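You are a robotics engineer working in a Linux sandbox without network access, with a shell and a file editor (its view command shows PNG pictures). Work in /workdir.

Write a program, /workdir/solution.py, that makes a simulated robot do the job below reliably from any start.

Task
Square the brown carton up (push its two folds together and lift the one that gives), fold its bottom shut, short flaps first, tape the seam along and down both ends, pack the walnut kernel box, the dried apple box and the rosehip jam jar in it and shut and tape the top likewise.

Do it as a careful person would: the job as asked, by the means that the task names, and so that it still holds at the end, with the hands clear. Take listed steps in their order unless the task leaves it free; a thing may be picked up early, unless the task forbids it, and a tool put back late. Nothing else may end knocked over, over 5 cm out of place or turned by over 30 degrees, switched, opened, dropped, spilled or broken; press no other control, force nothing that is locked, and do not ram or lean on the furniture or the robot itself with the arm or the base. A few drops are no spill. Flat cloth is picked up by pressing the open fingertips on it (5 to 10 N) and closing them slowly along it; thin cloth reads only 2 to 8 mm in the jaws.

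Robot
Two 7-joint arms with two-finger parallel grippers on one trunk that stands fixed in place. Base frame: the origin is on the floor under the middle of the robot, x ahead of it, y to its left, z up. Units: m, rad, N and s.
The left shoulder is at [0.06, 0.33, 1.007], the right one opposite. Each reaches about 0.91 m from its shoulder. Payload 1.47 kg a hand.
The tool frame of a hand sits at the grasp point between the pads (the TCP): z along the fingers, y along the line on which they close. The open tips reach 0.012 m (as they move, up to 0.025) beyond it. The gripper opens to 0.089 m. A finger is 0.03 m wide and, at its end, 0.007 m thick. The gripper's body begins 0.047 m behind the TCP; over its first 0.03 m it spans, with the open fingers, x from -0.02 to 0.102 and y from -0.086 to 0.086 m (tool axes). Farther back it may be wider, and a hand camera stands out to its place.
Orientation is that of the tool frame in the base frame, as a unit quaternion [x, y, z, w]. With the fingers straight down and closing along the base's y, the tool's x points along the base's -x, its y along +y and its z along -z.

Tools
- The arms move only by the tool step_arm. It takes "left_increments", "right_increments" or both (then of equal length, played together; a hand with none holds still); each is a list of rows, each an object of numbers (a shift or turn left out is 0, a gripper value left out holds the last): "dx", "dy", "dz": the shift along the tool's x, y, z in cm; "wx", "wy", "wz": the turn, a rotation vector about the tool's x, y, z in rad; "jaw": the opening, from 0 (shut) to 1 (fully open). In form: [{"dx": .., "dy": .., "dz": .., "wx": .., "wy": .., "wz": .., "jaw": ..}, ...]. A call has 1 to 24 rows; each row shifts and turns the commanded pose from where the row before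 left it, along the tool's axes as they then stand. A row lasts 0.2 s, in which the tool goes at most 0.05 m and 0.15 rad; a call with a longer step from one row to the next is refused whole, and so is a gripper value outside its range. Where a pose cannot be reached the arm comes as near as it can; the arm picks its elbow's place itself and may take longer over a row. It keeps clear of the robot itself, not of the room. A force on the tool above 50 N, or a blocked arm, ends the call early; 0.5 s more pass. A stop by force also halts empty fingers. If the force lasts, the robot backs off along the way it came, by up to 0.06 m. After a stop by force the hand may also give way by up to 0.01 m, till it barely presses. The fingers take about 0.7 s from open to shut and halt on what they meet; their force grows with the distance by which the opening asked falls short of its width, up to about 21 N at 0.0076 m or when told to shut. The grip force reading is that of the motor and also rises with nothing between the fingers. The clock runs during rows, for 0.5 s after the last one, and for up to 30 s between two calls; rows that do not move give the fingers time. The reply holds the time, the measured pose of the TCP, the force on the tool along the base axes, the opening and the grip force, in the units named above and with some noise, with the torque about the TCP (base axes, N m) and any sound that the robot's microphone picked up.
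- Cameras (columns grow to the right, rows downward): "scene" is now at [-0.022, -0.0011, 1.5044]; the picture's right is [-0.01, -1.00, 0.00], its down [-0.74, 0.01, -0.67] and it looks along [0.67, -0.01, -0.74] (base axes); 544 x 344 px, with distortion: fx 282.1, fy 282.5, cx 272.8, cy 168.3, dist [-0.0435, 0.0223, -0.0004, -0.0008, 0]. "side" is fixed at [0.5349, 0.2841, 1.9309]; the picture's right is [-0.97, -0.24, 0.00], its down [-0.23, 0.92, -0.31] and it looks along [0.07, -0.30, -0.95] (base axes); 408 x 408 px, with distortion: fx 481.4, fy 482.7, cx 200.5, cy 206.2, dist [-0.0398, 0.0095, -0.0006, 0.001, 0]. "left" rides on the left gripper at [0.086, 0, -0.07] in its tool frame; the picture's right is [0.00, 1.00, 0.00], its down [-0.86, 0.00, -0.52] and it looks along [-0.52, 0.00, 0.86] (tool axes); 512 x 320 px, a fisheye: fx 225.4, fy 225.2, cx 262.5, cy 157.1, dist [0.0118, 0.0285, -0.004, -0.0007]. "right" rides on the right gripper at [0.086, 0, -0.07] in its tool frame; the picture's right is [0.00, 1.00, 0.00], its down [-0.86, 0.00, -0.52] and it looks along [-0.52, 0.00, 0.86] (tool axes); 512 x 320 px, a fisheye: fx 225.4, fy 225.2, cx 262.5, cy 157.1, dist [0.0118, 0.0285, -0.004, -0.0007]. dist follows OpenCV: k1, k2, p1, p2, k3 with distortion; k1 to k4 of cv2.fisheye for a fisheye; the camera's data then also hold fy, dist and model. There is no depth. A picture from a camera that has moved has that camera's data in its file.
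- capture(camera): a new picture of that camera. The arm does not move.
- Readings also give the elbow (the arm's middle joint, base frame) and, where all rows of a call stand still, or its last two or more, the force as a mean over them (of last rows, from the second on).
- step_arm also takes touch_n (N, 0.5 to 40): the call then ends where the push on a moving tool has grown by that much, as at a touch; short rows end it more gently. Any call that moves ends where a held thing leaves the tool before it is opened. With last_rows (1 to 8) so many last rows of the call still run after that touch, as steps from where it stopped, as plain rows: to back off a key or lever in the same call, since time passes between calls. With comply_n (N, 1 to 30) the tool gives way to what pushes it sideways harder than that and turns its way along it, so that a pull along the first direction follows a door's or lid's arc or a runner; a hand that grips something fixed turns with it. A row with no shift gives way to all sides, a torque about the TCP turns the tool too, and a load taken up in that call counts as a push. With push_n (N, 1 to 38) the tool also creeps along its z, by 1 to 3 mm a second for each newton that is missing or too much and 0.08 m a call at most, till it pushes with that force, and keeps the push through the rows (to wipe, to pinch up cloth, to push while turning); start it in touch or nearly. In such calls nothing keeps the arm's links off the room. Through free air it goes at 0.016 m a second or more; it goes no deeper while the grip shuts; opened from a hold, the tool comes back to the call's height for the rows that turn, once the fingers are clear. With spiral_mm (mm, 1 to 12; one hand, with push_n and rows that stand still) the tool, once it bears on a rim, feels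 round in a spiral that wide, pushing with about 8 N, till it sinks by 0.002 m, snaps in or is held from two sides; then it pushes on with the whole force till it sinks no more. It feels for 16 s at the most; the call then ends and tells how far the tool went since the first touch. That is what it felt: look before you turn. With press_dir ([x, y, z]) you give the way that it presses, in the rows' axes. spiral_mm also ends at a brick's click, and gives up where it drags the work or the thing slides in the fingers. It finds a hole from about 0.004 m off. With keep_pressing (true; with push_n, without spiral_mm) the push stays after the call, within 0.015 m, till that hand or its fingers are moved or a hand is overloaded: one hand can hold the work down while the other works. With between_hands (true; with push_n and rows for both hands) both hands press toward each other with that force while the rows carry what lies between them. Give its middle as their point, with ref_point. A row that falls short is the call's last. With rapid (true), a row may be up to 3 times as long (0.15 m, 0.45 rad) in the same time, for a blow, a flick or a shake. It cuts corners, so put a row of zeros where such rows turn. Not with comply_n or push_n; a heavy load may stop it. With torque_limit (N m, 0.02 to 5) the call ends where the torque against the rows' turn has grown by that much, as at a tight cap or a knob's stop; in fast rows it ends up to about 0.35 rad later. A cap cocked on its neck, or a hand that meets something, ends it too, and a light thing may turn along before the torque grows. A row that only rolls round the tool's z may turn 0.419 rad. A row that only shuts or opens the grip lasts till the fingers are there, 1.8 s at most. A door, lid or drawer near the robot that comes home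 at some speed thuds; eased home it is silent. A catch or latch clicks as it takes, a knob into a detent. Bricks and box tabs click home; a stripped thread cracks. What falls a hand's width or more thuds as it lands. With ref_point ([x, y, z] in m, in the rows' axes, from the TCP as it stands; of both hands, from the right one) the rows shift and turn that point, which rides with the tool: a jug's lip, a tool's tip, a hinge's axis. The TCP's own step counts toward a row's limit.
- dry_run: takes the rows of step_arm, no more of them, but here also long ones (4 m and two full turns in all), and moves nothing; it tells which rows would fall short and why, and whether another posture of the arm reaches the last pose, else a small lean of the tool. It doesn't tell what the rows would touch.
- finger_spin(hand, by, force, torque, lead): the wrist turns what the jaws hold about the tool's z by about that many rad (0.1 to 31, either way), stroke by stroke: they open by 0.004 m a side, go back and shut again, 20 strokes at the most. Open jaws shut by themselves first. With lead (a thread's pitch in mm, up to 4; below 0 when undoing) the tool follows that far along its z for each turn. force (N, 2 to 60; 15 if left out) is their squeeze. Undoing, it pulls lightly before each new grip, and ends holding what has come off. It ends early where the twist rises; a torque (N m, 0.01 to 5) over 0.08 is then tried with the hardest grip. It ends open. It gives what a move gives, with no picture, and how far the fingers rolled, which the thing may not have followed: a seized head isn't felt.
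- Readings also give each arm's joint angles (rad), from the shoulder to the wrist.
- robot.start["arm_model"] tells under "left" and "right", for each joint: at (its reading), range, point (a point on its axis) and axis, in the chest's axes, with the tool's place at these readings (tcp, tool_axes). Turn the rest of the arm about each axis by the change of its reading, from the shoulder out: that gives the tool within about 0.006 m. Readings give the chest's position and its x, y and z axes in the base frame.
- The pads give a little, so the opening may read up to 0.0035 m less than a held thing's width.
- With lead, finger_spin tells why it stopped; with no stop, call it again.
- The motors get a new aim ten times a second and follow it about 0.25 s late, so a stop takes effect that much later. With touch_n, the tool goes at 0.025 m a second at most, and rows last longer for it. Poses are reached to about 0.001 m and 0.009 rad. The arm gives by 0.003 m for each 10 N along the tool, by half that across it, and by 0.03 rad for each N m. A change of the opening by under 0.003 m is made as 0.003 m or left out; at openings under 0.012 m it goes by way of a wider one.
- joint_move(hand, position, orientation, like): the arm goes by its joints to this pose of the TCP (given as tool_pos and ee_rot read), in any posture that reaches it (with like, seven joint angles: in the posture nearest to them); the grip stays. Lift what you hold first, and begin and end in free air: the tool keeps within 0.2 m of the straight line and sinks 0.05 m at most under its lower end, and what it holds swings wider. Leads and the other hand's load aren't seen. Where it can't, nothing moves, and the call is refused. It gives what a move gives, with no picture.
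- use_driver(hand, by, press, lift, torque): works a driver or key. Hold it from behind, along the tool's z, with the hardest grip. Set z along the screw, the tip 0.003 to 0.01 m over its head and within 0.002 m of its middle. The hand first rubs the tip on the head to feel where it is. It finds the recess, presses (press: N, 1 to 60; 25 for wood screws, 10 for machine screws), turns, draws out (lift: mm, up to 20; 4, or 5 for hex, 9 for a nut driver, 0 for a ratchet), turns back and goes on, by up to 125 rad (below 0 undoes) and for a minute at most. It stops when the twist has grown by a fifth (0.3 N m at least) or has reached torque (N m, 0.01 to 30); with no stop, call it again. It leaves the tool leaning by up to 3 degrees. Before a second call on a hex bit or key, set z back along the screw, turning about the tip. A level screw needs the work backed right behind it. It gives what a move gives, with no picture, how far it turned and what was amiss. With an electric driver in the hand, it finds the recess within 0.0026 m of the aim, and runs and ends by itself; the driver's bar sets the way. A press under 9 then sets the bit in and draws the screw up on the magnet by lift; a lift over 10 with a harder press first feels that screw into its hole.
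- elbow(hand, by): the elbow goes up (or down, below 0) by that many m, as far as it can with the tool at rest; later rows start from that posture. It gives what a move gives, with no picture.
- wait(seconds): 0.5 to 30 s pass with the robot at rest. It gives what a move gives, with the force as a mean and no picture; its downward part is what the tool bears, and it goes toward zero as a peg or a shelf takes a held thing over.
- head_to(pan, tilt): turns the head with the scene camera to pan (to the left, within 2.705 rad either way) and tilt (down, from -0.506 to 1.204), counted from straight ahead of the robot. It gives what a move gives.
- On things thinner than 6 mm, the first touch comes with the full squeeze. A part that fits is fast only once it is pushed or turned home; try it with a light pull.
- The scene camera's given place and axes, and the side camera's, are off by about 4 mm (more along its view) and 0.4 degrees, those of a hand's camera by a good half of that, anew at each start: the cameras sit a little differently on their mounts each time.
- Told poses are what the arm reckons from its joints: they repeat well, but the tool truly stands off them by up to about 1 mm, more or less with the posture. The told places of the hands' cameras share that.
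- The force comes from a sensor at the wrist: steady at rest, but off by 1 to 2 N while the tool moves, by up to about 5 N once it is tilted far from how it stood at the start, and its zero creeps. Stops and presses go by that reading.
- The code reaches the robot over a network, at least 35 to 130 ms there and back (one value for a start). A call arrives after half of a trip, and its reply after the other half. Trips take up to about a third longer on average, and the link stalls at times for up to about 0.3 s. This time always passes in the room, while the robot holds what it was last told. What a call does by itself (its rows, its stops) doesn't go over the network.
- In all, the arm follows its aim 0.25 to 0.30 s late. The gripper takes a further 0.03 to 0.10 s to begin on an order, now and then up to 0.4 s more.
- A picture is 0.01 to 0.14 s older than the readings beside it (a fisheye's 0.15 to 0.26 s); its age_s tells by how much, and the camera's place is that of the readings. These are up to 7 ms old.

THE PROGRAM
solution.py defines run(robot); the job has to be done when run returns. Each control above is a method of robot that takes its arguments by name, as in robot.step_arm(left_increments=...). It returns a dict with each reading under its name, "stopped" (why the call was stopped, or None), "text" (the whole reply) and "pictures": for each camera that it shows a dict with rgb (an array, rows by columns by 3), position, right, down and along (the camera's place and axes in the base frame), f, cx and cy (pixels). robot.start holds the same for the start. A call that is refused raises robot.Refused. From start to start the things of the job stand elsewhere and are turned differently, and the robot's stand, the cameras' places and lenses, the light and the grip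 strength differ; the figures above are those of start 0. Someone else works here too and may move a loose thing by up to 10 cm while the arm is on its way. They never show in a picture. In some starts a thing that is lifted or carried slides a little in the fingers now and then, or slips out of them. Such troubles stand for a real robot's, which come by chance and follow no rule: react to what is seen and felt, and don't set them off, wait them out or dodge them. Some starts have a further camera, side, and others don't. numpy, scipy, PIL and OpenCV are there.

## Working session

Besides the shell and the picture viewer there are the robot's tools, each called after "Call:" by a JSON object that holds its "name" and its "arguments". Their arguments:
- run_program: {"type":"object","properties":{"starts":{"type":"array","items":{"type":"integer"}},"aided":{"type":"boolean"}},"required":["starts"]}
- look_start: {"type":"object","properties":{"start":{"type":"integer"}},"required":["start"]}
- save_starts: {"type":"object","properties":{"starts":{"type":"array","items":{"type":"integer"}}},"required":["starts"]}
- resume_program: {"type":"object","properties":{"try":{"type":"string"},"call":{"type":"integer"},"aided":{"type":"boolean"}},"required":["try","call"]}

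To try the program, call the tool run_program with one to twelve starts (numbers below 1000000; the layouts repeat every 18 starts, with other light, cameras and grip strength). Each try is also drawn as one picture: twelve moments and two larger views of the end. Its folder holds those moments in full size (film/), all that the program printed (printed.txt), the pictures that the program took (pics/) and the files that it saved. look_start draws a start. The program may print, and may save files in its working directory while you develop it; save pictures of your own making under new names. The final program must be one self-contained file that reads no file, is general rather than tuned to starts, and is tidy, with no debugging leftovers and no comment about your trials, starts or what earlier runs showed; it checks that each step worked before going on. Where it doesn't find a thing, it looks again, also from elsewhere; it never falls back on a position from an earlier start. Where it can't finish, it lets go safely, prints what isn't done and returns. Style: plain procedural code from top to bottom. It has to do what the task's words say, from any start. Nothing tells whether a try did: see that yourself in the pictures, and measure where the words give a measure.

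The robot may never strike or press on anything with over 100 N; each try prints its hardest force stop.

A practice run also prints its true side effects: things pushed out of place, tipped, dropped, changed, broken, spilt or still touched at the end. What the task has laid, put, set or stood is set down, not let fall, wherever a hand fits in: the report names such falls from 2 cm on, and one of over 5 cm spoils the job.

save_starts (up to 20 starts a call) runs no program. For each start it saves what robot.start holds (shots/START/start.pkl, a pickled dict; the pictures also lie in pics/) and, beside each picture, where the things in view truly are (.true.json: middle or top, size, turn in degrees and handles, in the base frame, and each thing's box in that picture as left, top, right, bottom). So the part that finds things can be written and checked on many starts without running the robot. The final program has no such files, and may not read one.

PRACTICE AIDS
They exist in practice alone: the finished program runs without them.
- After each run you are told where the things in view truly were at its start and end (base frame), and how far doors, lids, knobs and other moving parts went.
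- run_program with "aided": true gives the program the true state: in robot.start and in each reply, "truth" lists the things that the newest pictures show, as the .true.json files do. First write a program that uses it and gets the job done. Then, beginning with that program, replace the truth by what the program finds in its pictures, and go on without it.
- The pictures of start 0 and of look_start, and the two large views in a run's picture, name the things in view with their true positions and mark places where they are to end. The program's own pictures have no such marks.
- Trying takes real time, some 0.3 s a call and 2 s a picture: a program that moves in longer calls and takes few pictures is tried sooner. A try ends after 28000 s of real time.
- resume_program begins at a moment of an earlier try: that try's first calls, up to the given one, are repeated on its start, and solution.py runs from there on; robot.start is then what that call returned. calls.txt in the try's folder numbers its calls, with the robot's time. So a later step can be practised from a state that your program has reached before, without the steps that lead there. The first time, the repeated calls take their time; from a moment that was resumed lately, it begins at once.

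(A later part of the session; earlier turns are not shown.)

Call:
{"name": "run_program", "arguments": {"starts": [135,136,137,138,139,140,141,142,143,144]}}

```text
start 135: the program ran to its end; ended at 901 s after 470 calls; force stops 0; side effects: none; picture: runs/137_start135/film.png
truly, at the start (base frame, m): brown carton middle [0.664, -0.219, 0.742], turned -97.0 degrees; walnut kernel box middle [0.778, 0.159, 0.769], turned -14.0 degrees; brown carton inside top [0.622, -0.213, 0.813], turned -97.0 degrees; dried apple box middle [0.755, 0.067, 0.767], turned -9.0 degrees; rosehip jam jar middle [0.801, 0.249, 0.781], turned -4.0 degrees; brown carton front bottom flap middle [0.581, -0.208, 0.742], turned to 0.0 degrees (shut 90.0, open 0.0); brown carton left bottom flap middle [0.588, -0.178, 0.748], turned to 0.0 degrees (shut 90.0, open 0.0); brown carton back bottom flap middle [0.563, -0.347, 0.751], turned to 0.0 degrees (shut 90.0, open 0.0); brown carton left wall middle [0.668, -0.189, 0.748], turned to 2.0 degrees (shut 90.0, open 0.0); brown carton back wall middle [0.646, -0.357, 0.751], turned to 178.0 degrees (shut 90.0, open 0.0); brown carton left top flap middle [0.747, -0.199, 0.748], turned to 0.0 degrees (shut 90.0, open 0.0); brown carton front top flap middle [0.747, -0.229, 0.742], turned to 0.0 degrees (shut 90.0, open 0.0); brown carton back top flap middle [0.729, -0.368, 0.751], turned to 0.0 degrees (shut 90.0, open 0.0)
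truly, at the end (base frame, m): brown carton middle [0.659, -0.148, 0.79], turned -37.0 degrees; walnut kernel box middle [0.674, -0.254, 0.767], turned -125.0 degrees; brown carton inside top [0.615, -0.205, 0.748], turned -37.0 degrees; dried apple box middle [0.559, -0.168, 0.765], turned -127.0 degrees; rosehip jam jar middle [0.624, -0.205, 0.777], turned -116.0 degrees; brown carton right top flap middle [0.669, -0.248, 0.834], turned to 90.0 degrees (shut 90.0, open 0.0); brown carton back top flap middle [0.598, -0.238, 0.838], turned to 90.2 degrees (shut 90.0, open 0.0); brown carton front top flap middle [0.637, -0.177, 0.838], turned to 90.3 degrees (shut 90.0, open 0.0); brown carton right wall middle [0.698, -0.269, 0.79], turned to 87.7 degrees (shut 90.0, open 0.0); brown carton left top flap middle [0.565, -0.166, 0.834], turned to 90.0 degrees (shut 90.0, open 0.0); brown carton back wall middle [0.576, -0.266, 0.79], turned to 92.3 degrees (shut 90.0, open 0.0); brown carton left wall middle [0.536, -0.146, 0.79], turned to 87.7 degrees (shut 90.0, open 0.0); brown carton back bottom flap middle [0.598, -0.238, 0.742], turned to 90.0 degrees (shut 90.0, open 0.0); brown carton front bottom flap middle [0.637, -0.177, 0.742], turned to 90.0 degrees (shut 90.0, open 0.0); brown carton left bottom flap middle [0.565, -0.166, 0.745], turned to 89.7 degrees (shut 90.0, open 0.0); blue tape gun middle [0.739, -0.549, 0.769], turned -10.0 degrees
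truly, parts that move: brown carton front bottom flap turns from 90 (shut) to 0 (open) degrees: 0 at the start, -1.4 to 90.3 on the way, 90 at the end; brown carton left bottom flap turns from 90 (shut) to 0 (open) degrees: 0 at the start, 0 to 119.8 on the way, 89.7 at the end; brown carton back bottom flap turns from 90 (shut) to 0 (open) degrees: 0 at the start, -1.7 to 90.3 on the way, 90 at the end; brown carton left wall turns from 90 (shut) to 0 (open) degrees: 2 at the start, 2 to 135 on the way, 87.7 at the end; brown carton back wall turns from 90 (shut) to 0 (open) degrees: 178 at the start, 45 to 178 on the way, 92.3 at the end; brown carton left top flap turns from 90 (shut) to 0 (open) degrees: 0 at the start, -1.9 to 116.1 on the way, 90 at the end; brown carton front top flap turns from 90 (shut) to 0 (open) degrees: 0 at the start, -0.2 to 90.3 on the way, 90.3 at the end; brown carton back top flap turns from 90 (shut) to 0 (open) degrees: 0 at the start, -107.8 to 90.3 on the way, 90.2 at the end
The carton is packed and taped.

start 136: the program ran to its end; ended at 414 s after 220 calls; force stops 0; side effects: none; picture: runs/137_start136/film.png
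truly, at the start (base frame, m): walnut kernel box middle [0.664, 0.128, 0.769], turned -82.0 degrees; brown carton inside top [0.627, -0.187, 0.813], turned -110.0 degrees; dried apple box middle [0.57, 0.114, 0.767], turned -76.0 degrees; rosehip jam jar middle [0.755, 0.141, 0.781], turned -72.0 degrees; produce board middle [0.661, 0.127, 0.744], turned -82.0 degrees; brown carton back bottom flap middle [0.541, -0.305, 0.751], turned to 0.0 degrees (shut 90.0, open 0.0); brown carton right bottom flap middle [0.535, -0.334, 0.744], turned to -0.0 degrees (shut 90.0, open 0.0); brown carton left bottom flap middle [0.602, -0.146, 0.748], turned to 0.0 degrees (shut 90.0, open 0.0); brown carton front bottom flap middle [0.588, -0.173, 0.742], turned to 0.0 degrees (shut 90.0, open 0.0); brown carton back wall middle [0.62, -0.333, 0.751], turned to 178.0 degrees (shut 90.0, open 0.0); brown carton left wall middle [0.677, -0.172, 0.748], turned to 2.0 degrees (shut 90.0, open 0.0)
truly, at the end (base frame, m): brown carton middle [0.564, -0.263, 0.859], turned -34.0 degrees; walnut kernel box middle [0.664, 0.128, 0.769], turned -82.0 degrees; brown carton inside top [0.604, -0.203, 0.901], turned -34.0 degrees; dried apple box middle [0.57, 0.114, 0.767], turned -76.0 degrees; rosehip jam jar middle [0.755, 0.141, 0.781], turned -72.0 degrees; brown carton right bottom flap middle [0.662, -0.241, 0.903], turned to 89.9 degrees (shut 90.0, open 0.0); brown carton left bottom flap middle [0.55, -0.169, 0.903], turned to 89.9 degrees (shut 90.0, open 0.0); brown carton left wall middle [0.521, -0.148, 0.859], turned to 87.6 degrees (shut 90.0, open 0.0); brown carton right wall middle [0.691, -0.262, 0.859], turned to 87.6 degrees (shut 90.0, open 0.0); brown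 carton front bottom flap middle [0.584, -0.233, 0.907], turned to 90.2 degrees (shut 90.0, open 0.0); brown carton back bottom flap middle [0.628, -0.177, 0.907], turned to 90.2 degrees (shut 90.0, open 0.0); brown carton back wall middle [0.648, -0.147, 0.859], turned to 92.4 degrees (shut 90.0, open 0.0); brown carton left top flap middle [0.521, -0.148, 0.779], turned to 0.0 degrees (shut 90.0, open 0.0); brown carton right top flap middle [0.69, -0.262, 0.779], turned to -0.0 degrees (shut 90.0, open 0.0); brown carton front top flap middle [0.564, -0.263, 0.775], turned to 1.0 degrees (shut 90.0, open 0.0); brown carton back top flap middle [0.648, -0.148, 0.775], turned to 1.2 degrees (shut 90.0, open 0.0)
truly, parts that move: brown carton back bottom flap turns from 90 (shut) to 0 (open) degrees: 0 at the start, -1.5 to 90.3 on the way, 90.2 at the end; brown carton right bottom flap turns from 90 (shut) to 0 (open) degrees: -0 at the start, -0 to 107 on the way, 89.9 at the end; brown carton left bottom flap turns from 90 (shut) to 0 (open) degrees: 0 at the start, 0 to 119.5 on the way, 89.9 at the end; brown carton front bottom flap turns from 90 (shut) to 0 (open) degrees: 0 at the start, -1.4 to 90.3 on the way, 90.2 at the end; brown carton back wall turns from 90 (shut) to 0 (open) degrees: 178 at the start, 45 to 178 on the way, 92.4 at the end; brown carton left wall turns from 90 (shut) to 0 (open) degrees: 2 at the start, 2 to 135 on the way, 87.6 at the end; brown carton back top flap turns from 90 (shut) to 0 (open) degrees: 0 at the start, 0 to 2.9 on the way, 1.2 at the end; brown carton front top flap turns from 90 (shut) to 0 (open) degrees: 0 at the start, -1 to 2 on the way, 1 at the end
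Trying again, because the carton slipped from the fingers.
Trying again, because the left hand cannot reach its work.
Trying again, because the left hand cannot reach its work.
Trying again, because the left hand cannot reach its work.
Trying again, because the left hand cannot reach its work.
Stopping, because the left hand cannot reach its work. Not done: turning the carton over, packing the goods, shutting the top, taping the top.

start 137: the program ran to its end; ended at 898 s after 478 calls; force stops 0; side effects: none; picture: runs/137_start137/film.png
truly, at the start (base frame, m): brown carton middle [0.67, -0.133, 0.742], turned -81.0 degrees; walnut kernel box middle [0.696, 0.218, 0.769], turned -149.0 degrees; brown carton inside top [0.629, -0.14, 0.813], turned -81.0 degrees; dried apple box middle [0.647, 0.3, 0.767], turned -144.0 degrees; rosehip jam jar middle [0.744, 0.139, 0.781], turned -139.0 degrees; brown carton left bottom flap middle [0.587, -0.116, 0.748], turned to 0.0 degrees (shut 90.0, open 0.0); brown carton front bottom flap middle [0.588, -0.146, 0.742], turned to 0.0 degrees (shut 90.0, open 0.0); brown carton back bottom flap middle [0.61, -0.284, 0.751], turned to 0.0 degrees (shut 90.0, open 0.0); brown carton left wall middle [0.666, -0.103, 0.748], turned to 2.0 degrees (shut 90.0, open 0.0); brown carton back wall middle [0.693, -0.271, 0.751], turned to 178.0 degrees (shut 90.0, open 0.0); brown carton left top flap middle [0.745, -0.09, 0.748], turned to 0.0 degrees (shut 90.0, open 0.0); brown carton front top flap middle [0.753, -0.119, 0.742], turned to 0.0 degrees (shut 90.0, open 0.0); brown carton back top flap middle [0.776, -0.258, 0.751], turned to 0.0 degrees (shut 90.0, open 0.0); produce board middle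 [0.695, 0.221, 0.744], turned -149.0 degrees
truly, at the end (base frame, m): brown carton middle [0.656, -0.143, 0.79], turned -37.0 degrees; walnut kernel box middle [0.67, -0.252, 0.767], turned -124.0 degrees; brown carton inside top [0.613, -0.2, 0.748], turned -37.0 degrees; dried apple box middle [0.555, -0.163, 0.765], turned 55.0 degrees; rosehip jam jar middle [0.619, -0.201, 0.775], turned -115.0 degrees; brown carton right top flap middle [0.668, -0.242, 0.834], turned to 90.0 degrees (shut 90.0, open 0.0); brown carton back top flap middle [0.596, -0.233, 0.838], turned to 90.2 degrees (shut 90.0, open 0.0); brown carton front top flap middle [0.635, -0.171, 0.838], turned to 90.3 degrees (shut 90.0, open 0.0); brown carton right wall middle [0.697, -0.263, 0.79], turned to 87.8 degrees (shut 90.0, open 0.0); brown carton left top flap middle [0.563, -0.162, 0.834], turned to 90.0 degrees (shut 90.0, open 0.0); brown carton back wall middle [0.575, -0.261, 0.79], turned to 92.2 degrees (shut 90.0, open 0.0); brown carton left wall middle [0.533, -0.141, 0.79], turned to 87.8 degrees (shut 90.0, open 0.0); brown carton back bottom flap middle [0.596, -0.233, 0.742], turned to 90.0 degrees (shut 90.0, open 0.0); brown carton front bottom flap middle [0.635, -0.171, 0.742], turned to 90.0 degrees (shut 90.0, open 0.0); blue tape gun middle [0.711, -0.479, 0.769], turned -11.0 degrees; brown carton left bottom flap middle [0.563, -0.162, 0.745], turned to 89.7 degrees (shut 90.0, open 0.0)
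truly, parts that move: brown carton left bottom flap turns from 90 (shut) to 0 (open) degrees: 0 at the start, 0 to 119.5 on the way, 89.7 at the end; brown carton front bottom flap turns from 90 (shut) to 0 (open) degrees: 0 at the start, -1.4 to 90.3 on the way, 90 at the end; brown carton back bottom flap turns from 90 (shut) to 0 (open) degrees: 0 at the start, -1.7 to 90.3 on the way, 90 at the end; brown carton left wall turns from 90 (shut) to 0 (open) degrees: 2 at the start, 2 to 135 on the way, 87.8 at the end; brown carton back wall turns from 90 (shut) to 0 (open) degrees: 178 at the start, 45 to 178 on the way, 92.2 at the end; brown carton left top flap turns from 90 (shut) to 0 (open) degrees: 0 at the start, -1.5 to 115.6 on the way, 90 at the end; brown carton front top flap turns from 90 (shut) to 0 (open) degrees: 0 at the start, -0.6 to 90.3 on the way, 90.3 at the end; brown carton back top flap turns from 90 (shut) to 0 (open) degrees: 0 at the start, -107.6 to 90.3 on the way, 90.2 at the end
The carton is packed and taped.

start 138: the program ran to its end; ended at 425 s after 219 calls; force stops 0; side effects: none; picture: runs/137_start138/film.png
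truly, at the start (base frame, m): walnut kernel box middle [0.711, 0.032, 0.769], turned -99.0 degrees; brown carton inside top [0.612, -0.195, 0.813], turned -94.0 degrees; dried apple box middle [0.617, 0.048, 0.767], turned -94.0 degrees; rosehip jam jar middle [0.802, 0.018, 0.781], turned -89.0 degrees; brown carton back bottom flap middle [0.562, -0.333, 0.751], turned to 0.0 degrees (shut 90.0, open 0.0); produce board middle [0.708, 0.033, 0.744], turned -99.0 degrees; brown carton front bottom flap middle [0.57, -0.193, 0.742], turned to 0.0 degrees (shut 90.0, open 0.0); brown carton left bottom flap middle [0.576, -0.163, 0.748], turned to 0.0 degrees (shut 90.0, open 0.0); brown carton back wall middle [0.645, -0.338, 0.751], turned to 178.0 degrees (shut 90.0, open 0.0); brown carton left wall middle [0.656, -0.168, 0.748], turned to 2.0 degrees (shut 90.0, open 0.0)
truly, at the end (base frame, m): brown carton middle [0.565, -0.254, 0.859], turned -36.0 degrees; walnut kernel box middle [0.711, 0.032, 0.769], turned -99.0 degrees; brown carton inside top [0.607, -0.196, 0.901], turned -36.0 degrees; dried apple box middle [0.617, 0.048, 0.767], turned -94.0 degrees; rosehip jam jar middle [0.802, 0.018, 0.781], turned -89.0 degrees; brown carton left bottom flap middle [0.554, -0.16, 0.903], turned to 89.9 degrees (shut 90.0, open 0.0); brown carton right bottom flap middle [0.663, -0.235, 0.903], turned to 89.9 degrees (shut 90.0, open 0.0); brown carton left wall middle [0.526, -0.138, 0.859], turned to 87.8 degrees (shut 90.0, open 0.0); brown carton right wall middle [0.691, -0.257, 0.859], turned to 87.8 degrees (shut 90.0, open 0.0); brown carton front bottom flap middle [0.586, -0.225, 0.907], turned to 90.2 degrees (shut 90.0, open 0.0); brown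 carton back bottom flap middle [0.632, -0.169, 0.907], turned to 90.2 degrees (shut 90.0, open 0.0); brown carton back wall middle [0.653, -0.14, 0.859], turned to 92.2 degrees (shut 90.0, open 0.0); brown carton left top flap middle [0.526, -0.138, 0.779], turned to 0.0 degrees (shut 90.0, open 0.0); brown carton right top flap middle [0.691, -0.257, 0.779], turned to -0.0 degrees (shut 90.0, open 0.0); brown carton front top flap middle [0.565, -0.253, 0.775], turned to 1.2 degrees (shut 90.0, open 0.0); brown carton back top flap middle [0.652, -0.141, 0.775], turned to 1.0 degrees (shut 90.0, open 0.0)
truly, parts that move: brown carton back bottom flap turns from 90 (shut) to 0 (open) degrees: 0 at the start, -1.6 to 90.3 on the way, 90.2 at the end; brown carton front bottom flap turns from 90 (shut) to 0 (open) degrees: 0 at the start, -1.5 to 90.3 on the way, 90.2 at the end; brown carton left bottom flap turns from 90 (shut) to 0 (open) degrees: 0 at the start, 0 to 119.9 on the way, 89.9 at the end; brown carton back wall turns from 90 (shut) to 0 (open) degrees: 178 at the start, 45 to 178 on the way, 92.2 at the end; brown carton left wall turns from 90 (shut) to 0 (open) degrees: 2 at the start, 2 to 135 on the way, 87.8 at the end; brown carton back top flap turns from 90 (shut) to 0 (open) degrees: 0 at the start, 0 to 3.3 on the way, 1 at the end; brown carton front top flap turns from 90 (shut) to 0 (open) degrees: 0 at the start, -0.2 to 1.2 on the way, 1.2 at the end; brown carton left top flap turns from 90 (shut) to 0 (open) degrees: 0 at the start, 0 to 0 on the way, 0 at the end
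Trying again, because the carton slipped from the fingers.
Trying again, because the left hand cannot reach its work.
Trying again, because the left hand cannot reach its work.
Trying again, because the left hand cannot reach its work.
Trying again, because the left hand cannot reach its work.
Stopping, because the left hand cannot reach its work. Not done: turning the carton over, packing the goods, shutting the top, taping the top.

start 139: the program ran to its end; ended at 910 s after 497 calls; force stops 0; side effects: none; picture: runs/137_start139/film.png
truly, at the start (base frame, m): brown carton middle [0.652, -0.193, 0.742], turned -72.0 degrees; walnut kernel box middle [0.712, 0.088, 0.769], turned -12.0 degrees; brown carton inside top [0.612, -0.206, 0.813], turned -72.0 degrees; dried apple box middle [0.693, -0.005, 0.767], turned -6.0 degrees; rosehip jam jar middle [0.731, 0.178, 0.781], turned -2.0 degrees; brown carton back bottom flap middle [0.617, -0.352, 0.751], turned to 0.0 degrees (shut 90.0, open 0.0); brown carton front bottom flap middle [0.572, -0.219, 0.742], turned to 0.0 degrees (shut 90.0, open 0.0); brown carton left bottom flap middle [0.567, -0.189, 0.748], turned to 0.0 degrees (shut 90.0, open 0.0); brown carton back wall middle [0.696, -0.325, 0.751], turned to 178.0 degrees (shut 90.0, open 0.0); brown carton left wall middle [0.643, -0.164, 0.748], turned to 2.0 degrees (shut 90.0, open 0.0); brown carton back top flap middle [0.776, -0.299, 0.751], turned to 0.0 degrees (shut 90.0, open 0.0); brown carton front top flap middle [0.732, -0.166, 0.742], turned to 0.0 degrees (shut 90.0, open 0.0); brown carton left top flap middle [0.718, -0.139, 0.748], turned to 0.0 degrees (shut 90.0, open 0.0); blue tape gun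 middle [0.74, -0.549, 0.769], turned -16.0 degrees
truly, at the end (base frame, m): brown carton middle [0.655, -0.15, 0.79], turned -38.0 degrees; walnut kernel box middle [0.665, -0.26, 0.767], turned -128.0 degrees; brown carton inside top [0.611, -0.207, 0.748], turned -38.0 degrees; dried apple box middle [0.551, -0.17, 0.765], turned -126.0 degrees; rosehip jam jar middle [0.617, -0.207, 0.775], turned -114.0 degrees; brown carton right top flap middle [0.664, -0.25, 0.834], turned to 90.0 degrees (shut 90.0, open 0.0); brown carton back top flap middle [0.593, -0.238, 0.838], turned to 90.2 degrees (shut 90.0, open 0.0); brown carton front top flap middle [0.633, -0.178, 0.838], turned to 90.3 degrees (shut 90.0, open 0.0); brown carton right wall middle [0.693, -0.271, 0.79], turned to 87.7 degrees (shut 90.0, open 0.0); brown carton left top flap middle [0.562, -0.166, 0.834], turned to 90.0 degrees (shut 90.0, open 0.0); brown carton back wall middle [0.571, -0.266, 0.79], turned to 92.3 degrees (shut 90.0, open 0.0); brown carton left wall middle [0.533, -0.146, 0.79], turned to 87.7 degrees (shut 90.0, open 0.0); brown carton back bottom flap middle [0.593, -0.238, 0.742], turned to 90.0 degrees (shut 90.0, open 0.0); brown carton front bottom flap middle [0.633, -0.178, 0.742], turned to 90.0 degrees (shut 90.0, open 0.0); brown carton left bottom flap middle [0.562, -0.166, 0.745], turned to 89.7 degrees (shut 90.0, open 0.0); blue tape gun middle [0.736, -0.548, 0.769], turned -17.0 degrees
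truly, parts that move: brown carton back bottom flap turns from 90 (shut) to 0 (open) degrees: 0 at the start, -1.6 to 90.3 on the way, 90 at the end; brown carton front bottom flap turns from 90 (shut) to 0 (open) degrees: 0 at the start, -1.5 to 90.3 on the way, 90 at the end; brown carton left bottom flap turns from 90 (shut) to 0 (open) degrees: 0 at the start, 0 to 119.6 on the way, 89.7 at the end; brown carton back wall turns from 90 (shut) to 0 (open) degrees: 178 at the start, 45 to 178 on the way, 92.3 at the end; brown carton left wall turns from 90 (shut) to 0 (open) degrees: 2 at the start, 2 to 135 on the way, 87.7 at the end; brown carton back top flap turns from 90 (shut) to 0 (open) degrees: 0 at the start, -107.7 to 90.3 on the way, 90.2 at the end; brown carton front top flap turns from 90 (shut) to 0 (open) degrees: 0 at the start, -1.1 to 90.3 on the way, 90.3 at the end; brown carton left top flap turns from 90 (shut) to 0 (open) degrees: 0 at the start, -6.1 to 117.6 on the way, 90 at the end
Trying again, because the tape gun is no longer where it was.
The carton is packed and taped.

start 140: the program ran to its end; ended at 919 s after 492 calls; force stops 0; side effects: none; picture: runs/137_start140/film.png
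truly, at the start (base frame, m): brown carton middle [0.646, -0.122, 0.742], turned -89.0 degrees; walnut kernel box middle [0.65, 0.152, 0.769], turned -28.0 degrees; brown carton inside top [0.604, -0.123, 0.813], turned -89.0 degrees; dried apple box middle [0.606, 0.067, 0.767], turned -22.0 degrees; rosehip jam jar middle [0.693, 0.233, 0.781], turned -18.0 degrees; brown carton back bottom flap middle [0.565, -0.264, 0.751], turned to 0.0 degrees (shut 90.0, open 0.0); brown carton front bottom flap middle [0.562, -0.124, 0.742], turned to 0.0 degrees (shut 90.0, open 0.0); brown carton left bottom flap middle [0.565, -0.094, 0.748], turned to 0.0 degrees (shut 90.0, open 0.0); brown carton back wall middle [0.649, -0.262, 0.751], turned to 178.0 degrees (shut 90.0, open 0.0); brown carton left wall middle [0.645, -0.092, 0.748], turned to 2.0 degrees (shut 90.0, open 0.0); produce board middle [0.649, 0.149, 0.744], turned -28.0 degrees; brown carton back top flap middle [0.733, -0.26, 0.751], turned to 0.0 degrees (shut 90.0, open 0.0); brown carton left top flap middle [0.725, -0.09, 0.748], turned to 0.0 degrees (shut 90.0, open 0.0); brown carton front top flap middle [0.73, -0.12, 0.742], turned to 0.0 degrees (shut 90.0, open 0.0)
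truly, at the end (base frame, m): brown carton middle [0.648, -0.141, 0.79], turned -37.0 degrees; walnut kernel box middle [0.663, -0.249, 0.767], turned -125.0 degrees; brown carton inside top [0.605, -0.198, 0.748], turned -37.0 degrees; dried apple box middle [0.549, -0.163, 0.765], turned -127.0 degrees; rosehip jam jar middle [0.61, -0.203, 0.777], turned -3.0 degrees; brown carton right top flap middle [0.659, -0.241, 0.834], turned to 90.0 degrees (shut 90.0, open 0.0); brown carton back top flap middle [0.587, -0.23, 0.838], turned to 90.2 degrees (shut 90.0, open 0.0); brown carton front top flap middle [0.627, -0.17, 0.838], turned to 90.3 degrees (shut 90.0, open 0.0); brown carton right wall middle [0.688, -0.262, 0.79], turned to 87.7 degrees (shut 90.0, open 0.0); brown carton left top flap middle [0.555, -0.159, 0.834], turned to 90.0 degrees (shut 90.0, open 0.0); brown carton back wall middle [0.565, -0.259, 0.79], turned to 92.3 degrees (shut 90.0, open 0.0); brown carton left wall middle [0.526, -0.138, 0.79], turned to 87.7 degrees (shut 90.0, open 0.0); brown carton back bottom flap middle [0.587, -0.23, 0.742], turned to 90.0 degrees (shut 90.0, open 0.0); brown carton front bottom flap middle [0.627, -0.17, 0.742], turned to 90.0 degrees (shut 90.0, open 0.0); brown carton left bottom flap middle [0.555, -0.159, 0.745], turned to 89.7 degrees (shut 90.0, open 0.0); blue tape gun middle [0.724, -0.511, 0.769], turned -1.0 degrees
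truly, parts that move: brown carton back bottom flap turns from 90 (shut) to 0 (open) degrees: 0 at the start, -1.7 to 90.3 on the way, 90 at the end; brown carton front bottom flap turns from 90 (shut) to 0 (open) degrees: 0 at the start, -1.4 to 90.3 on the way, 90 at the end; brown carton left bottom flap turns from 90 (shut) to 0 (open) degrees: 0 at the start, 0 to 119.5 on the way, 89.7 at the end; brown carton back wall turns from 90 (shut) to 0 (open) degrees: 178 at the start, 45 to 178 on the way, 92.3 at the end; brown carton left wall turns from 90 (shut) to 0 (open) degrees: 2 at the start, 2 to 135 on the way, 87.7 at the end; brown carton back top flap turns from 90 (shut) to 0 (open) degrees: 0 at the start, -107.7 to 90.3 on the way, 90.2 at the end; brown carton left top flap turns from 90 (shut) to 0 (open) degrees: 0 at the start, -0.3 to 116.6 on the way, 90 at the end; brown carton front top flap turns from 90 (shut) to 0 (open) degrees: 0 at the start, -0.5 to 90.3 on the way, 90.3 at the end
Trying again, because the left fingertips did not get down beside the fold.
The carton is packed and taped.

start 141: the program ran to its end; ended at 891 s after 476 calls; force stops 0; side effects: none; picture: runs/137_start141/film.png
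truly, at the start (base frame, m): brown carton middle [0.625, -0.196, 0.742], turned -79.0 degrees; walnut kernel box middle [0.769, 0.103, 0.769], turned -26.0 degrees; brown carton inside top [0.584, -0.204, 0.813], turned -79.0 degrees; dried apple box middle [0.728, 0.017, 0.767], turned -20.0 degrees; rosehip jam jar middle [0.808, 0.186, 0.781], turned -15.0 degrees; brown carton back bottom flap middle [0.57, -0.35, 0.751], turned to 0.0 degrees (shut 90.0, open 0.0); brown carton front bottom flap middle [0.543, -0.212, 0.742], turned to 0.0 degrees (shut 90.0, open 0.0); brown carton back wall middle [0.652, -0.334, 0.751], turned to 178.0 degrees (shut 90.0, open 0.0); brown carton left bottom flap middle [0.541, -0.182, 0.748], turned to 0.0 degrees (shut 90.0, open 0.0); brown carton left wall middle [0.619, -0.167, 0.748], turned to 2.0 degrees (shut 90.0, open 0.0); brown carton back top flap middle [0.734, -0.317, 0.751], turned to 0.0 degrees (shut 90.0, open 0.0); brown carton front top flap middle [0.707, -0.18, 0.742], turned to 0.0 degrees (shut 90.0, open 0.0); blue tape gun middle [0.696, -0.521, 0.769], turned 20.0 degrees; brown carton left top flap middle [0.698, -0.151, 0.748], turned to 0.0 degrees (shut 90.0, open 0.0)
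truly, at the end (base frame, m): brown carton middle [0.65, -0.146, 0.79], turned -38.0 degrees; walnut kernel box middle [0.667, -0.249, 0.767], turned -126.0 degrees; brown carton inside top [0.606, -0.202, 0.748], turned -38.0 degrees; dried apple box middle [0.552, -0.164, 0.765], turned -128.0 degrees; rosehip jam jar middle [0.62, -0.199, 0.777], turned -136.0 degrees; brown carton right top flap middle [0.66, -0.246, 0.834], turned to 90.0 degrees (shut 90.0, open 0.0); brown carton back top flap middle [0.588, -0.234, 0.838], turned to 90.1 degrees (shut 90.0, open 0.0); brown carton front top flap middle [0.628, -0.174, 0.838], turned to 90.3 degrees (shut 90.0, open 0.0); brown carton right wall middle [0.689, -0.267, 0.79], turned to 87.7 degrees (shut 90.0, open 0.0); brown carton left top flap middle [0.557, -0.162, 0.834], turned to 90.0 degrees (shut 90.0, open 0.0); brown carton back wall middle [0.566, -0.263, 0.79], turned to 92.3 degrees (shut 90.0, open 0.0); brown carton left wall middle [0.528, -0.142, 0.79], turned to 87.7 degrees (shut 90.0, open 0.0); brown carton back bottom flap middle [0.588, -0.234, 0.742], turned to 90.0 degrees (shut 90.0, open 0.0); brown carton front bottom flap middle [0.628, -0.174, 0.742], turned to 90.0 degrees (shut 90.0, open 0.0); brown carton left bottom flap middle [0.557, -0.162, 0.745], turned to 89.7 degrees (shut 90.0, open 0.0); blue tape gun middle [0.699, -0.523, 0.769], turned 18.0 degrees
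truly, parts that move: brown carton back bottom flap turns from 90 (shut) to 0 (open) degrees: 0 at the start, -1.6 to 90.4 on the way, 90 at the end; brown carton front bottom flap turns from 90 (shut) to 0 (open) degrees: 0 at the start, -1.4 to 90.3 on the way, 90 at the end; brown carton back wall turns from 90 (shut) to 0 (open) degrees: 178 at the start, 45 to 178 on the way, 92.3 at the end; brown carton left bottom flap turns from 90 (shut) to 0 (open) degrees: 0 at the start, -0.6 to 119.4 on the way, 89.7 at the end; brown carton left wall turns from 90 (shut) to 0 (open) degrees: 2 at the start, 2 to 135 on the way, 87.7 at the end; brown carton back top flap turns from 90 (shut) to 0 (open) degrees: 0 at the start, -107.5 to 90.3 on the way, 90.1 at the end; brown carton front top flap turns from 90 (shut) to 0 (open) degrees: 0 at the start, -0.9 to 90.3 on the way, 90.3 at the end; brown carton left top flap turns from 90 (shut) to 0 (open) degrees: 0 at the start, -1.4 to 117.2 on the way, 90 at the end
The carton is packed and taped.

start 142: the program ran to its end; ended at 938 s after 499 calls; force stops 0; side effects: none; picture: runs/137_start142/film.png
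truly, at the start (base frame, m): walnut kernel box middle [0.773, 0.086, 0.769], turned 13.0 degrees; brown carton inside top [0.586, -0.197, 0.813], turned -84.0 degrees; dried apple box middle [0.796, -0.006, 0.767], turned 19.0 degrees; rosehip jam jar middle [0.752, 0.176, 0.781], turned 23.0 degrees; brown carton back bottom flap middle [0.56, -0.341, 0.751], turned to 0.0 degrees (shut 90.0, open 0.0); brown carton back wall middle [0.643, -0.331, 0.751], turned to 178.0 degrees (shut 90.0, open 0.0); brown carton front bottom flap middle [0.544, -0.202, 0.742], turned to 0.0 degrees (shut 90.0, open 0.0); brown carton left bottom flap middle [0.545, -0.171, 0.748], turned to 0.0 degrees (shut 90.0, open 0.0); brown carton left wall middle [0.624, -0.162, 0.748], turned to 2.0 degrees (shut 90.0, open 0.0); brown carton back top flap middle [0.727, -0.322, 0.751], turned to 0.0 degrees (shut 90.0, open 0.0); brown carton front top flap middle [0.711, -0.183, 0.742], turned to 0.0 degrees (shut 90.0, open 0.0); brown carton left top flap middle [0.704, -0.153, 0.748], turned to 0.0 degrees (shut 90.0, open 0.0); blue tape gun middle [0.699, -0.603, 0.769], turned -14.0 degrees
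truly, at the end (base frame, m): brown carton middle [0.646, -0.146, 0.79], turned -37.0 degrees; walnut kernel box middle [0.657, -0.258, 0.767], turned 55.0 degrees; brown carton inside top [0.603, -0.203, 0.748], turned -37.0 degrees; dried apple box middle [0.541, -0.169, 0.765], turned 55.0 degrees; rosehip jam jar middle [0.605, -0.203, 0.775], turned 42.0 degrees; brown carton right top flap middle [0.657, -0.246, 0.834], turned to 90.0 degrees (shut 90.0, open 0.0); brown carton back top flap middle [0.585, -0.235, 0.838], turned to 90.0 degrees (shut 90.0, open 0.0); brown carton front top flap middle [0.625, -0.174, 0.838], turned to 90.3 degrees (shut 90.0, open 0.0); brown carton right wall middle [0.686, -0.266, 0.79], turned to 87.7 degrees (shut 90.0, open 0.0); brown carton left top flap middle [0.553, -0.163, 0.834], turned to 90.0 degrees (shut 90.0, open 0.0); brown carton back wall middle [0.563, -0.263, 0.79], turned to 92.3 degrees (shut 90.0, open 0.0); brown carton left wall middle [0.524, -0.143, 0.79], turned to 87.7 degrees (shut 90.0, open 0.0); brown carton back bottom flap middle [0.585, -0.235, 0.742], turned to 90.0 degrees (shut 90.0, open 0.0); brown carton front bottom flap middle [0.625, -0.174, 0.742], turned to 90.0 degrees (shut 90.0, open 0.0); brown carton left bottom flap middle [0.553, -0.163, 0.745], turned to 89.7 degrees (shut 90.0, open 0.0)
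truly, parts that move: brown carton back bottom flap turns from 90 (shut) to 0 (open) degrees: 0 at the start, -1.6 to 90.3 on the way, 90 at the end; brown carton back wall turns from 90 (shut) to 0 (open) degrees: 178 at the start, 45 to 178 on the way, 92.3 at the end; brown carton front bottom flap turns from 90 (shut) to 0 (open) degrees: 0 at the start, -1.5 to 90.3 on the way, 90 at the end; brown carton left bottom flap turns from 90 (shut) to 0 (open) degrees: 0 at the start, 0 to 117.3 on the way, 89.7 at the end; brown carton left wall turns from 90 (shut) to 0 (open) degrees: 2 at the start, 2 to 135 on the way, 87.7 at the end; brown carton back top flap turns from 90 (shut) to 0 (open) degrees: 0 at the start, -107.7 to 90.3 on the way, 90 at the end; brown carton front top flap turns from 90 (shut) to 0 (open) degrees: 0 at the start, -0.6 to 90.3 on the way, 90.3 at the end; brown carton left top flap turns from 90 (shut) to 0 (open) degrees: 0 at the start, -2 to 117.2 on the way, 90 at the end
The carton is packed and taped.

start 143: the program ran to its end; ended at 888 s after 472 calls; force stops 0; side effects: none; picture: runs/137_start143/film.png
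truly, at the start (base frame, m): brown carton middle [0.663, -0.15, 0.742], turned -84.0 degrees; walnut kernel box middle [0.704, 0.094, 0.769], turned 114.0 degrees; brown carton inside top [0.621, -0.154, 0.813], turned -84.0 degrees; dried apple box middle [0.791, 0.132, 0.767], turned 119.0 degrees; rosehip jam jar middle [0.62, 0.057, 0.781], turned 124.0 degrees; brown carton back bottom flap middle [0.593, -0.297, 0.751], turned to 0.0 degrees (shut 90.0, open 0.0); brown carton front bottom flap middle [0.58, -0.158, 0.742], turned to 0.0 degrees (shut 90.0, open 0.0); brown carton left bottom flap middle [0.581, -0.127, 0.748], turned to 0.0 degrees (shut 90.0, open 0.0); brown carton back wall middle [0.677, -0.289, 0.751], turned to 178.0 degrees (shut 90.0, open 0.0)
truly, at the end (base frame, m): brown carton middle [0.648, -0.141, 0.79], turned -37.0 degrees; walnut kernel box middle [0.664, -0.246, 0.767], turned 55.0 degrees; brown carton inside top [0.605, -0.198, 0.748], turned -37.0 degrees; dried apple box middle [0.553, -0.162, 0.765], turned 53.0 degrees; rosehip jam jar middle [0.614, -0.207, 0.777], turned 23.0 degrees; brown carton right top flap middle [0.658, -0.241, 0.834], turned to 90.0 degrees (shut 90.0, open 0.0); brown carton back top flap middle [0.587, -0.23, 0.838], turned to 90.1 degrees (shut 90.0, open 0.0); brown carton front top flap middle [0.626, -0.169, 0.838], turned to 90.3 degrees (shut 90.0, open 0.0); brown carton right wall middle [0.688, -0.261, 0.79], turned to 87.7 degrees (shut 90.0, open 0.0); brown carton left top flap middle [0.555, -0.159, 0.834], turned to 90.0 degrees (shut 90.0, open 0.0); brown carton back wall middle [0.565, -0.258, 0.79], turned to 92.3 degrees (shut 90.0, open 0.0); brown carton left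 wall middle [0.525, -0.138, 0.79], turned to 87.7 degrees (shut 90.0, open 0.0); brown carton back bottom flap middle [0.587, -0.23, 0.742], turned to 90.0 degrees (shut 90.0, open 0.0); brown carton front bottom flap middle [0.626, -0.169, 0.742], turned to 90.0 degrees (shut 90.0, open 0.0); brown carton left bottom flap middle [0.555, -0.159, 0.745], turned to 89.7 degrees (shut 90.0, open 0.0); blue tape gun middle [0.703, -0.548, 0.769], turned 16.0 degrees
truly, parts that move: brown carton back bottom flap turns from 90 (shut) to 0 (open) degrees: 0 at the start, -1.6 to 90.4 on the way, 90 at the end; brown carton front bottom flap turns from 90 (shut) to 0 (open) degrees: 0 at the start, -1.5 to 90.3 on the way, 90 at the end; brown carton left bottom flap turns from 90 (shut) to 0 (open) degrees: 0 at the start, 0 to 118.3 on the way, 89.7 at the end; brown carton back wall turns from 90 (shut) to 0 (open) degrees: 178 at the start, 45 to 178 on the way, 92.3 at the end; brown carton back top flap turns from 90 (shut) to 0 (open) degrees: 0 at the start, -107.7 to 90.3 on the way, 90.1 at the end; brown carton left wall turns from 90 (shut) to 0 (open) degrees: 2 at the start, 2 to 135 on the way, 87.7 at the end; brown carton front top flap turns from 90 (shut) to 0 (open) degrees: 0 at the start, -0.2 to 90.3 on the way, 90.3 at the end; brown carton left top flap turns from 90 (shut) to 0 (open) degrees: 0 at the start, 0 to 115.9 on the way, 90 at the end
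The carton is packed and taped.

start 144: the program ran to its end; ended at 891 s after 482 calls; force stops 0; side effects: none; picture: runs/137_start144/film.png
truly, at the start (base frame, m): walnut kernel box middle [0.626, 0.177, 0.769], turned -15.0 degrees; brown carton inside top [0.632, -0.18, 0.813], turned -90.0 degrees; dried apple box middle [0.601, 0.085, 0.767], turned -10.0 degrees; rosehip jam jar middle [0.65, 0.266, 0.781], turned -5.0 degrees; brown carton back bottom flap middle [0.591, -0.32, 0.751], turned to 0.0 degrees (shut 90.0, open 0.0); brown carton front bottom flap middle [0.591, -0.18, 0.742], turned to 0.0 degrees (shut 90.0, open 0.0); brown carton left bottom flap middle [0.595, -0.15, 0.748], turned to 0.0 degrees (shut 90.0, open 0.0); produce board middle [0.625, 0.174, 0.744], turned -15.0 degrees; brown carton back wall middle [0.674, -0.32, 0.751], turned to 178.0 degrees (shut 90.0, open 0.0); brown carton left wall middle [0.674, -0.15, 0.748], turned to 2.0 degrees (shut 90.0, open 0.0); brown carton back top flap middle [0.758, -0.32, 0.751], turned to 0.0 degrees (shut 90.0, open 0.0); brown carton front top flap middle [0.758, -0.18, 0.742], turned to 0.0 degrees (shut 90.0, open 0.0); brown carton left top flap middle [0.754, -0.15, 0.748], turned to 0.0 degrees (shut 90.0, open 0.0)
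truly, at the end (base frame, m): brown carton middle [0.648, -0.142, 0.79], turned -37.0 degrees; walnut kernel box middle [0.663, -0.247, 0.767], turned -125.0 degrees; brown carton inside top [0.604, -0.199, 0.748], turned -37.0 degrees; dried apple box middle [0.546, -0.16, 0.765], turned -125.0 degrees; rosehip jam jar middle [0.609, -0.203, 0.775], turned -168.0 degrees; brown carton right top flap middle [0.658, -0.241, 0.834], turned to 90.0 degrees (shut 90.0, open 0.0); brown carton back top flap middle [0.586, -0.231, 0.838], turned to 90.2 degrees (shut 90.0, open 0.0); brown carton front top flap middle [0.626, -0.17, 0.838], turned to 90.3 degrees (shut 90.0, open 0.0); brown carton right wall middle [0.687, -0.262, 0.79], turned to 87.8 degrees (shut 90.0, open 0.0); brown carton left top flap middle [0.554, -0.159, 0.834], turned to 90.0 degrees (shut 90.0, open 0.0); brown carton back wall middle [0.565, -0.259, 0.79], turned to 92.2 degrees (shut 90.0, open 0.0); brown carton left wall middle [0.525, -0.139, 0.79], turned to 87.8 degrees (shut 90.0, open 0.0); brown carton back bottom flap middle [0.586, -0.231, 0.742], turned to 90.0 degrees (shut 90.0, open 0.0); brown carton front bottom flap middle [0.626, -0.17, 0.742], turned to 90.0 degrees (shut 90.0, open 0.0); brown carton left bottom flap middle [0.554, -0.159, 0.745], turned to 89.7 degrees (shut 90.0, open 0.0); blue tape gun middle [0.723, -0.512, 0.769], turned -1.0 degrees
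truly, parts that move: brown carton back bottom flap turns from 90 (shut) to 0 (open) degrees: 0 at the start, -1.6 to 90.4 on the way, 90 at the end; brown carton front bottom flap turns from 90 (shut) to 0 (open) degrees: 0 at the start, -1.4 to 90.3 on the way, 90 at the end; brown carton left bottom flap turns from 90 (shut) to 0 (open) degrees: 0 at the start, 0 to 118.6 on the way, 89.7 at the end; brown carton back wall turns from 90 (shut) to 0 (open) degrees: 178 at the start, 45 to 178 on the way, 92.2 at the end; brown carton left wall turns from 90 (shut) to 0 (open) degrees: 2 at the start, 2 to 135 on the way, 87.8 at the end; brown carton back top flap turns from 90 (shut) to 0 (open) degrees: 0 at the start, -108 to 90.3 on the way, 90.2 at the end; brown carton front top flap turns from 90 (shut) to 0 (open) degrees: 0 at the start, -0.7 to 90.3 on the way, 90.3 at the end; brown carton left top flap turns from 90 (shut) to 0 (open) degrees: 0 at the start, -1.5 to 116.2 on the way, 90 at the end
The carton is packed and taped.
```

```bash
cd /workdir && for s in 136 138; do tail -n 42 runs/137_start$s/calls.txt | awk '{printf "%s:%s:%s ", $1,$2,substr($4,1,5)}'; echo; ls runs/137_start$s/pics | grep png | tail -n 10 | tr '\n' ' '; ls runs/137_start$s/film | tr '\n' ' '; echo; done; sed -n '/^def attempt/,/^def [a-z_]*(.*):$/p' src/a_core.py; sed -n '/^def move/,/^def go/p;/^def withdraw/,/^def attempt/p' src/a_core.py
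```

```text
179:332.5:joint 180:333.9:joint 181:335.6:step_ 182:341.0:step_ 183:342.7:step_ 184:348.1:step_ 185:351.8:step_ 186:353.9:step_ 187:355.3:step_ 188:356.4:step_ 189:356.5:captu 190:359.1:joint 191:360.5:joint 192:362.4:step_ 193:364.0:joint 194:365.6:joint 195:367.0:joint 196:369.1:step_ 197:370.1:step_ 198:370.3:captu 199:371.0:captu 200:374.1:joint 201:375.6:joint 202:377.1:joint 203:378.6:joint 204:380.3:joint 205:381.7:joint 206:383.8:step_ 207:384.9:step_ 208:385.0:captu 209:385.7:captu 210:390.1:step_ 211:391.6:step_ 212:392.8:step_ 213:394.3:step_ 214:399.8:step_ 215:404.7:step_ 216:406.7:step_ 217:408.0:step_ 218:410.2:step_ 219:412.9:step_ 220:414.1:step_ 
158_right.png 160_left.png 165_right.png 177_right.png 199_right.png 225_right.png 234_left.png 235_right.png 245_left.png 246_right.png 00_0s.png 01_22s.png 02_41s.png 03_68s.png 04_97s.png 05_126s.png 06_149s.png 07_191s.png 08_239s.png 09_296s.png 10_352s.png 11_414s.png 
178:337.8:joint 179:339.5:step_ 180:345.2:step_ 181:347.3:step_ 182:352.8:step_ 183:356.3:step_ 184:358.4:step_ 185:360.0:step_ 186:361.1:step_ 187:361.2:captu 188:365.0:joint 189:366.4:joint 190:369.2:step_ 191:370.9:joint 192:372.4:joint 193:373.9:joint 194:376.0:step_ 195:377.1:step_ 196:377.2:captu 197:378.1:captu 198:381.5:joint 199:383.1:joint 200:384.6:joint 201:386.3:joint 202:388.1:joint 203:389.6:joint 204:391.6:step_ 205:392.7:step_ 206:392.8:captu 207:393.7:captu 208:398.3:step_ 209:400.5:step_ 210:401.8:step_ 211:403.3:step_ 212:408.8:step_ 213:414.3:step_ 214:415.7:step_ 215:417.7:step_ 216:419.2:step_ 217:421.2:step_ 218:423.8:step_ 219:424.9:step_ 
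159_right.png 161_left.png 166_right.png 177_right.png 198_right.png 223_right.png 233_left.png 234_right.png 244_left.png 245_right.png 00_0s.png 01_22s.png 02_43s.png 03_68s.png 04_90s.png 05_121s.png 06_145s.png 07_183s.png 08_233s.png 09_293s.png 10_353s.png 11_425s.png 
def attempt(hands, step, *arguments):
    """Does a step. If it goes wrong, takes these hands clear and begins it anew."""
    for tries_left in range(5, -1, -1):
        try:
            return step(*arguments)
        except GiveUp as trouble:
            if not tries_left:
                raise
            print('Trying again, because %s.' % trouble)
            for hand in hands:
                with suppress(GiveUp):
                    withdraw(hand)


def view_from(hand, point, distance=0.31):
def move(left=None, right=None, step=0.04, swing=0.13, rest=0, left_jaw=None, right_jaw=None, touch=None):
    """Takes each hand through its poses, in step with the other. True if a touch ended it."""
    paths = {hand: path if isinstance(path, list) else [path]
             for hand, path in zip(HANDS, (left, right)) if path is not None}
    jaws = dict(left=left_jaw, right=right_jaw)
    for hand in HANDS:
        if jaws[hand]:
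            laden.pop(hand, None)
    poses, last = {hand: [] for hand in paths}, dict(aim)
    for i in range(max(len(path) for path in paths.values())):
        targets = {hand: path[min(i, len(path) - 1)] for hand, path in paths.items()}
        count = max(steps_needed(last[hand], targets[hand], step, swing) for hand in paths)
        for hand in paths:
            poses[hand] += [between(last[hand], targets[hand], (j + 1) / count) for j in range(count)]
        last = targets
    for hand in paths:
        poses[hand] += [last[hand]] * rest
    for first in range(0, len(poses[hand]), 24):
        arguments = {hand + '_increments': rows_to(hand, poses[hand][first:first + 24], jaws[hand]) for hand in paths}
        reply = call('step_arm', **arguments, **({} if touch is None else {'touch_n': touch}))
        stop, wanted = reply['stopped'], dict(aim)
        if stop:
            aim.update({hand: pose_of(hand) for hand in HANDS})
        for hand, name in laden.items():
            if name != CARTON and reading(hand, 'width') < 0.008:
                raise GiveUp('the %s slipped from the fingers' % left_below(hand))
        if stop:
            if touch is not None and 'as was asked' in stop:
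                return True
            if 'left the tool' not in stop or any(hand + ' hand' in stop for hand in laden):
                raise GiveUp(trouble_of(stop))
            done = first + int(re.search(r'\d+', stop)[0]) - 1
            remaining = [poses[hand][done:] if hand in paths else wanted[hand] for hand in HANDS]
            return move(*remaining, step, swing, 0, left_jaw, right_jaw, touch)
        for hand in paths:
            if hand + ' hand out of reach' in reply['text']:
                aim[hand] = pose_of(hand)
                if np.linalg.norm(wanted[hand][0] - aim[hand][0]) > 0.015:
                    raise GiveUp('the %s hand cannot reach its place' % hand)
    return False


def go(hand, path, jaw=None, **options):
def withdraw(hand):
    """Lifts the hand clear. It lets go of what it holds, but for the tape gun, which it lifts only near the carton."""
    if laden.get(hand) == GUN:
        if aim[hand][0][1] > GUN_SPOT[1] + 0.08:
            rise(hand, 1.16)
        return
    if hand in laden:
        let_go(hand)
    if aim[hand][0][2] < 1.0:
        go(hand, backed(aim[hand], 0.05), step=0.02)
        rise(hand, 1.04)


def attempt(hands, step, *arguments):
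```

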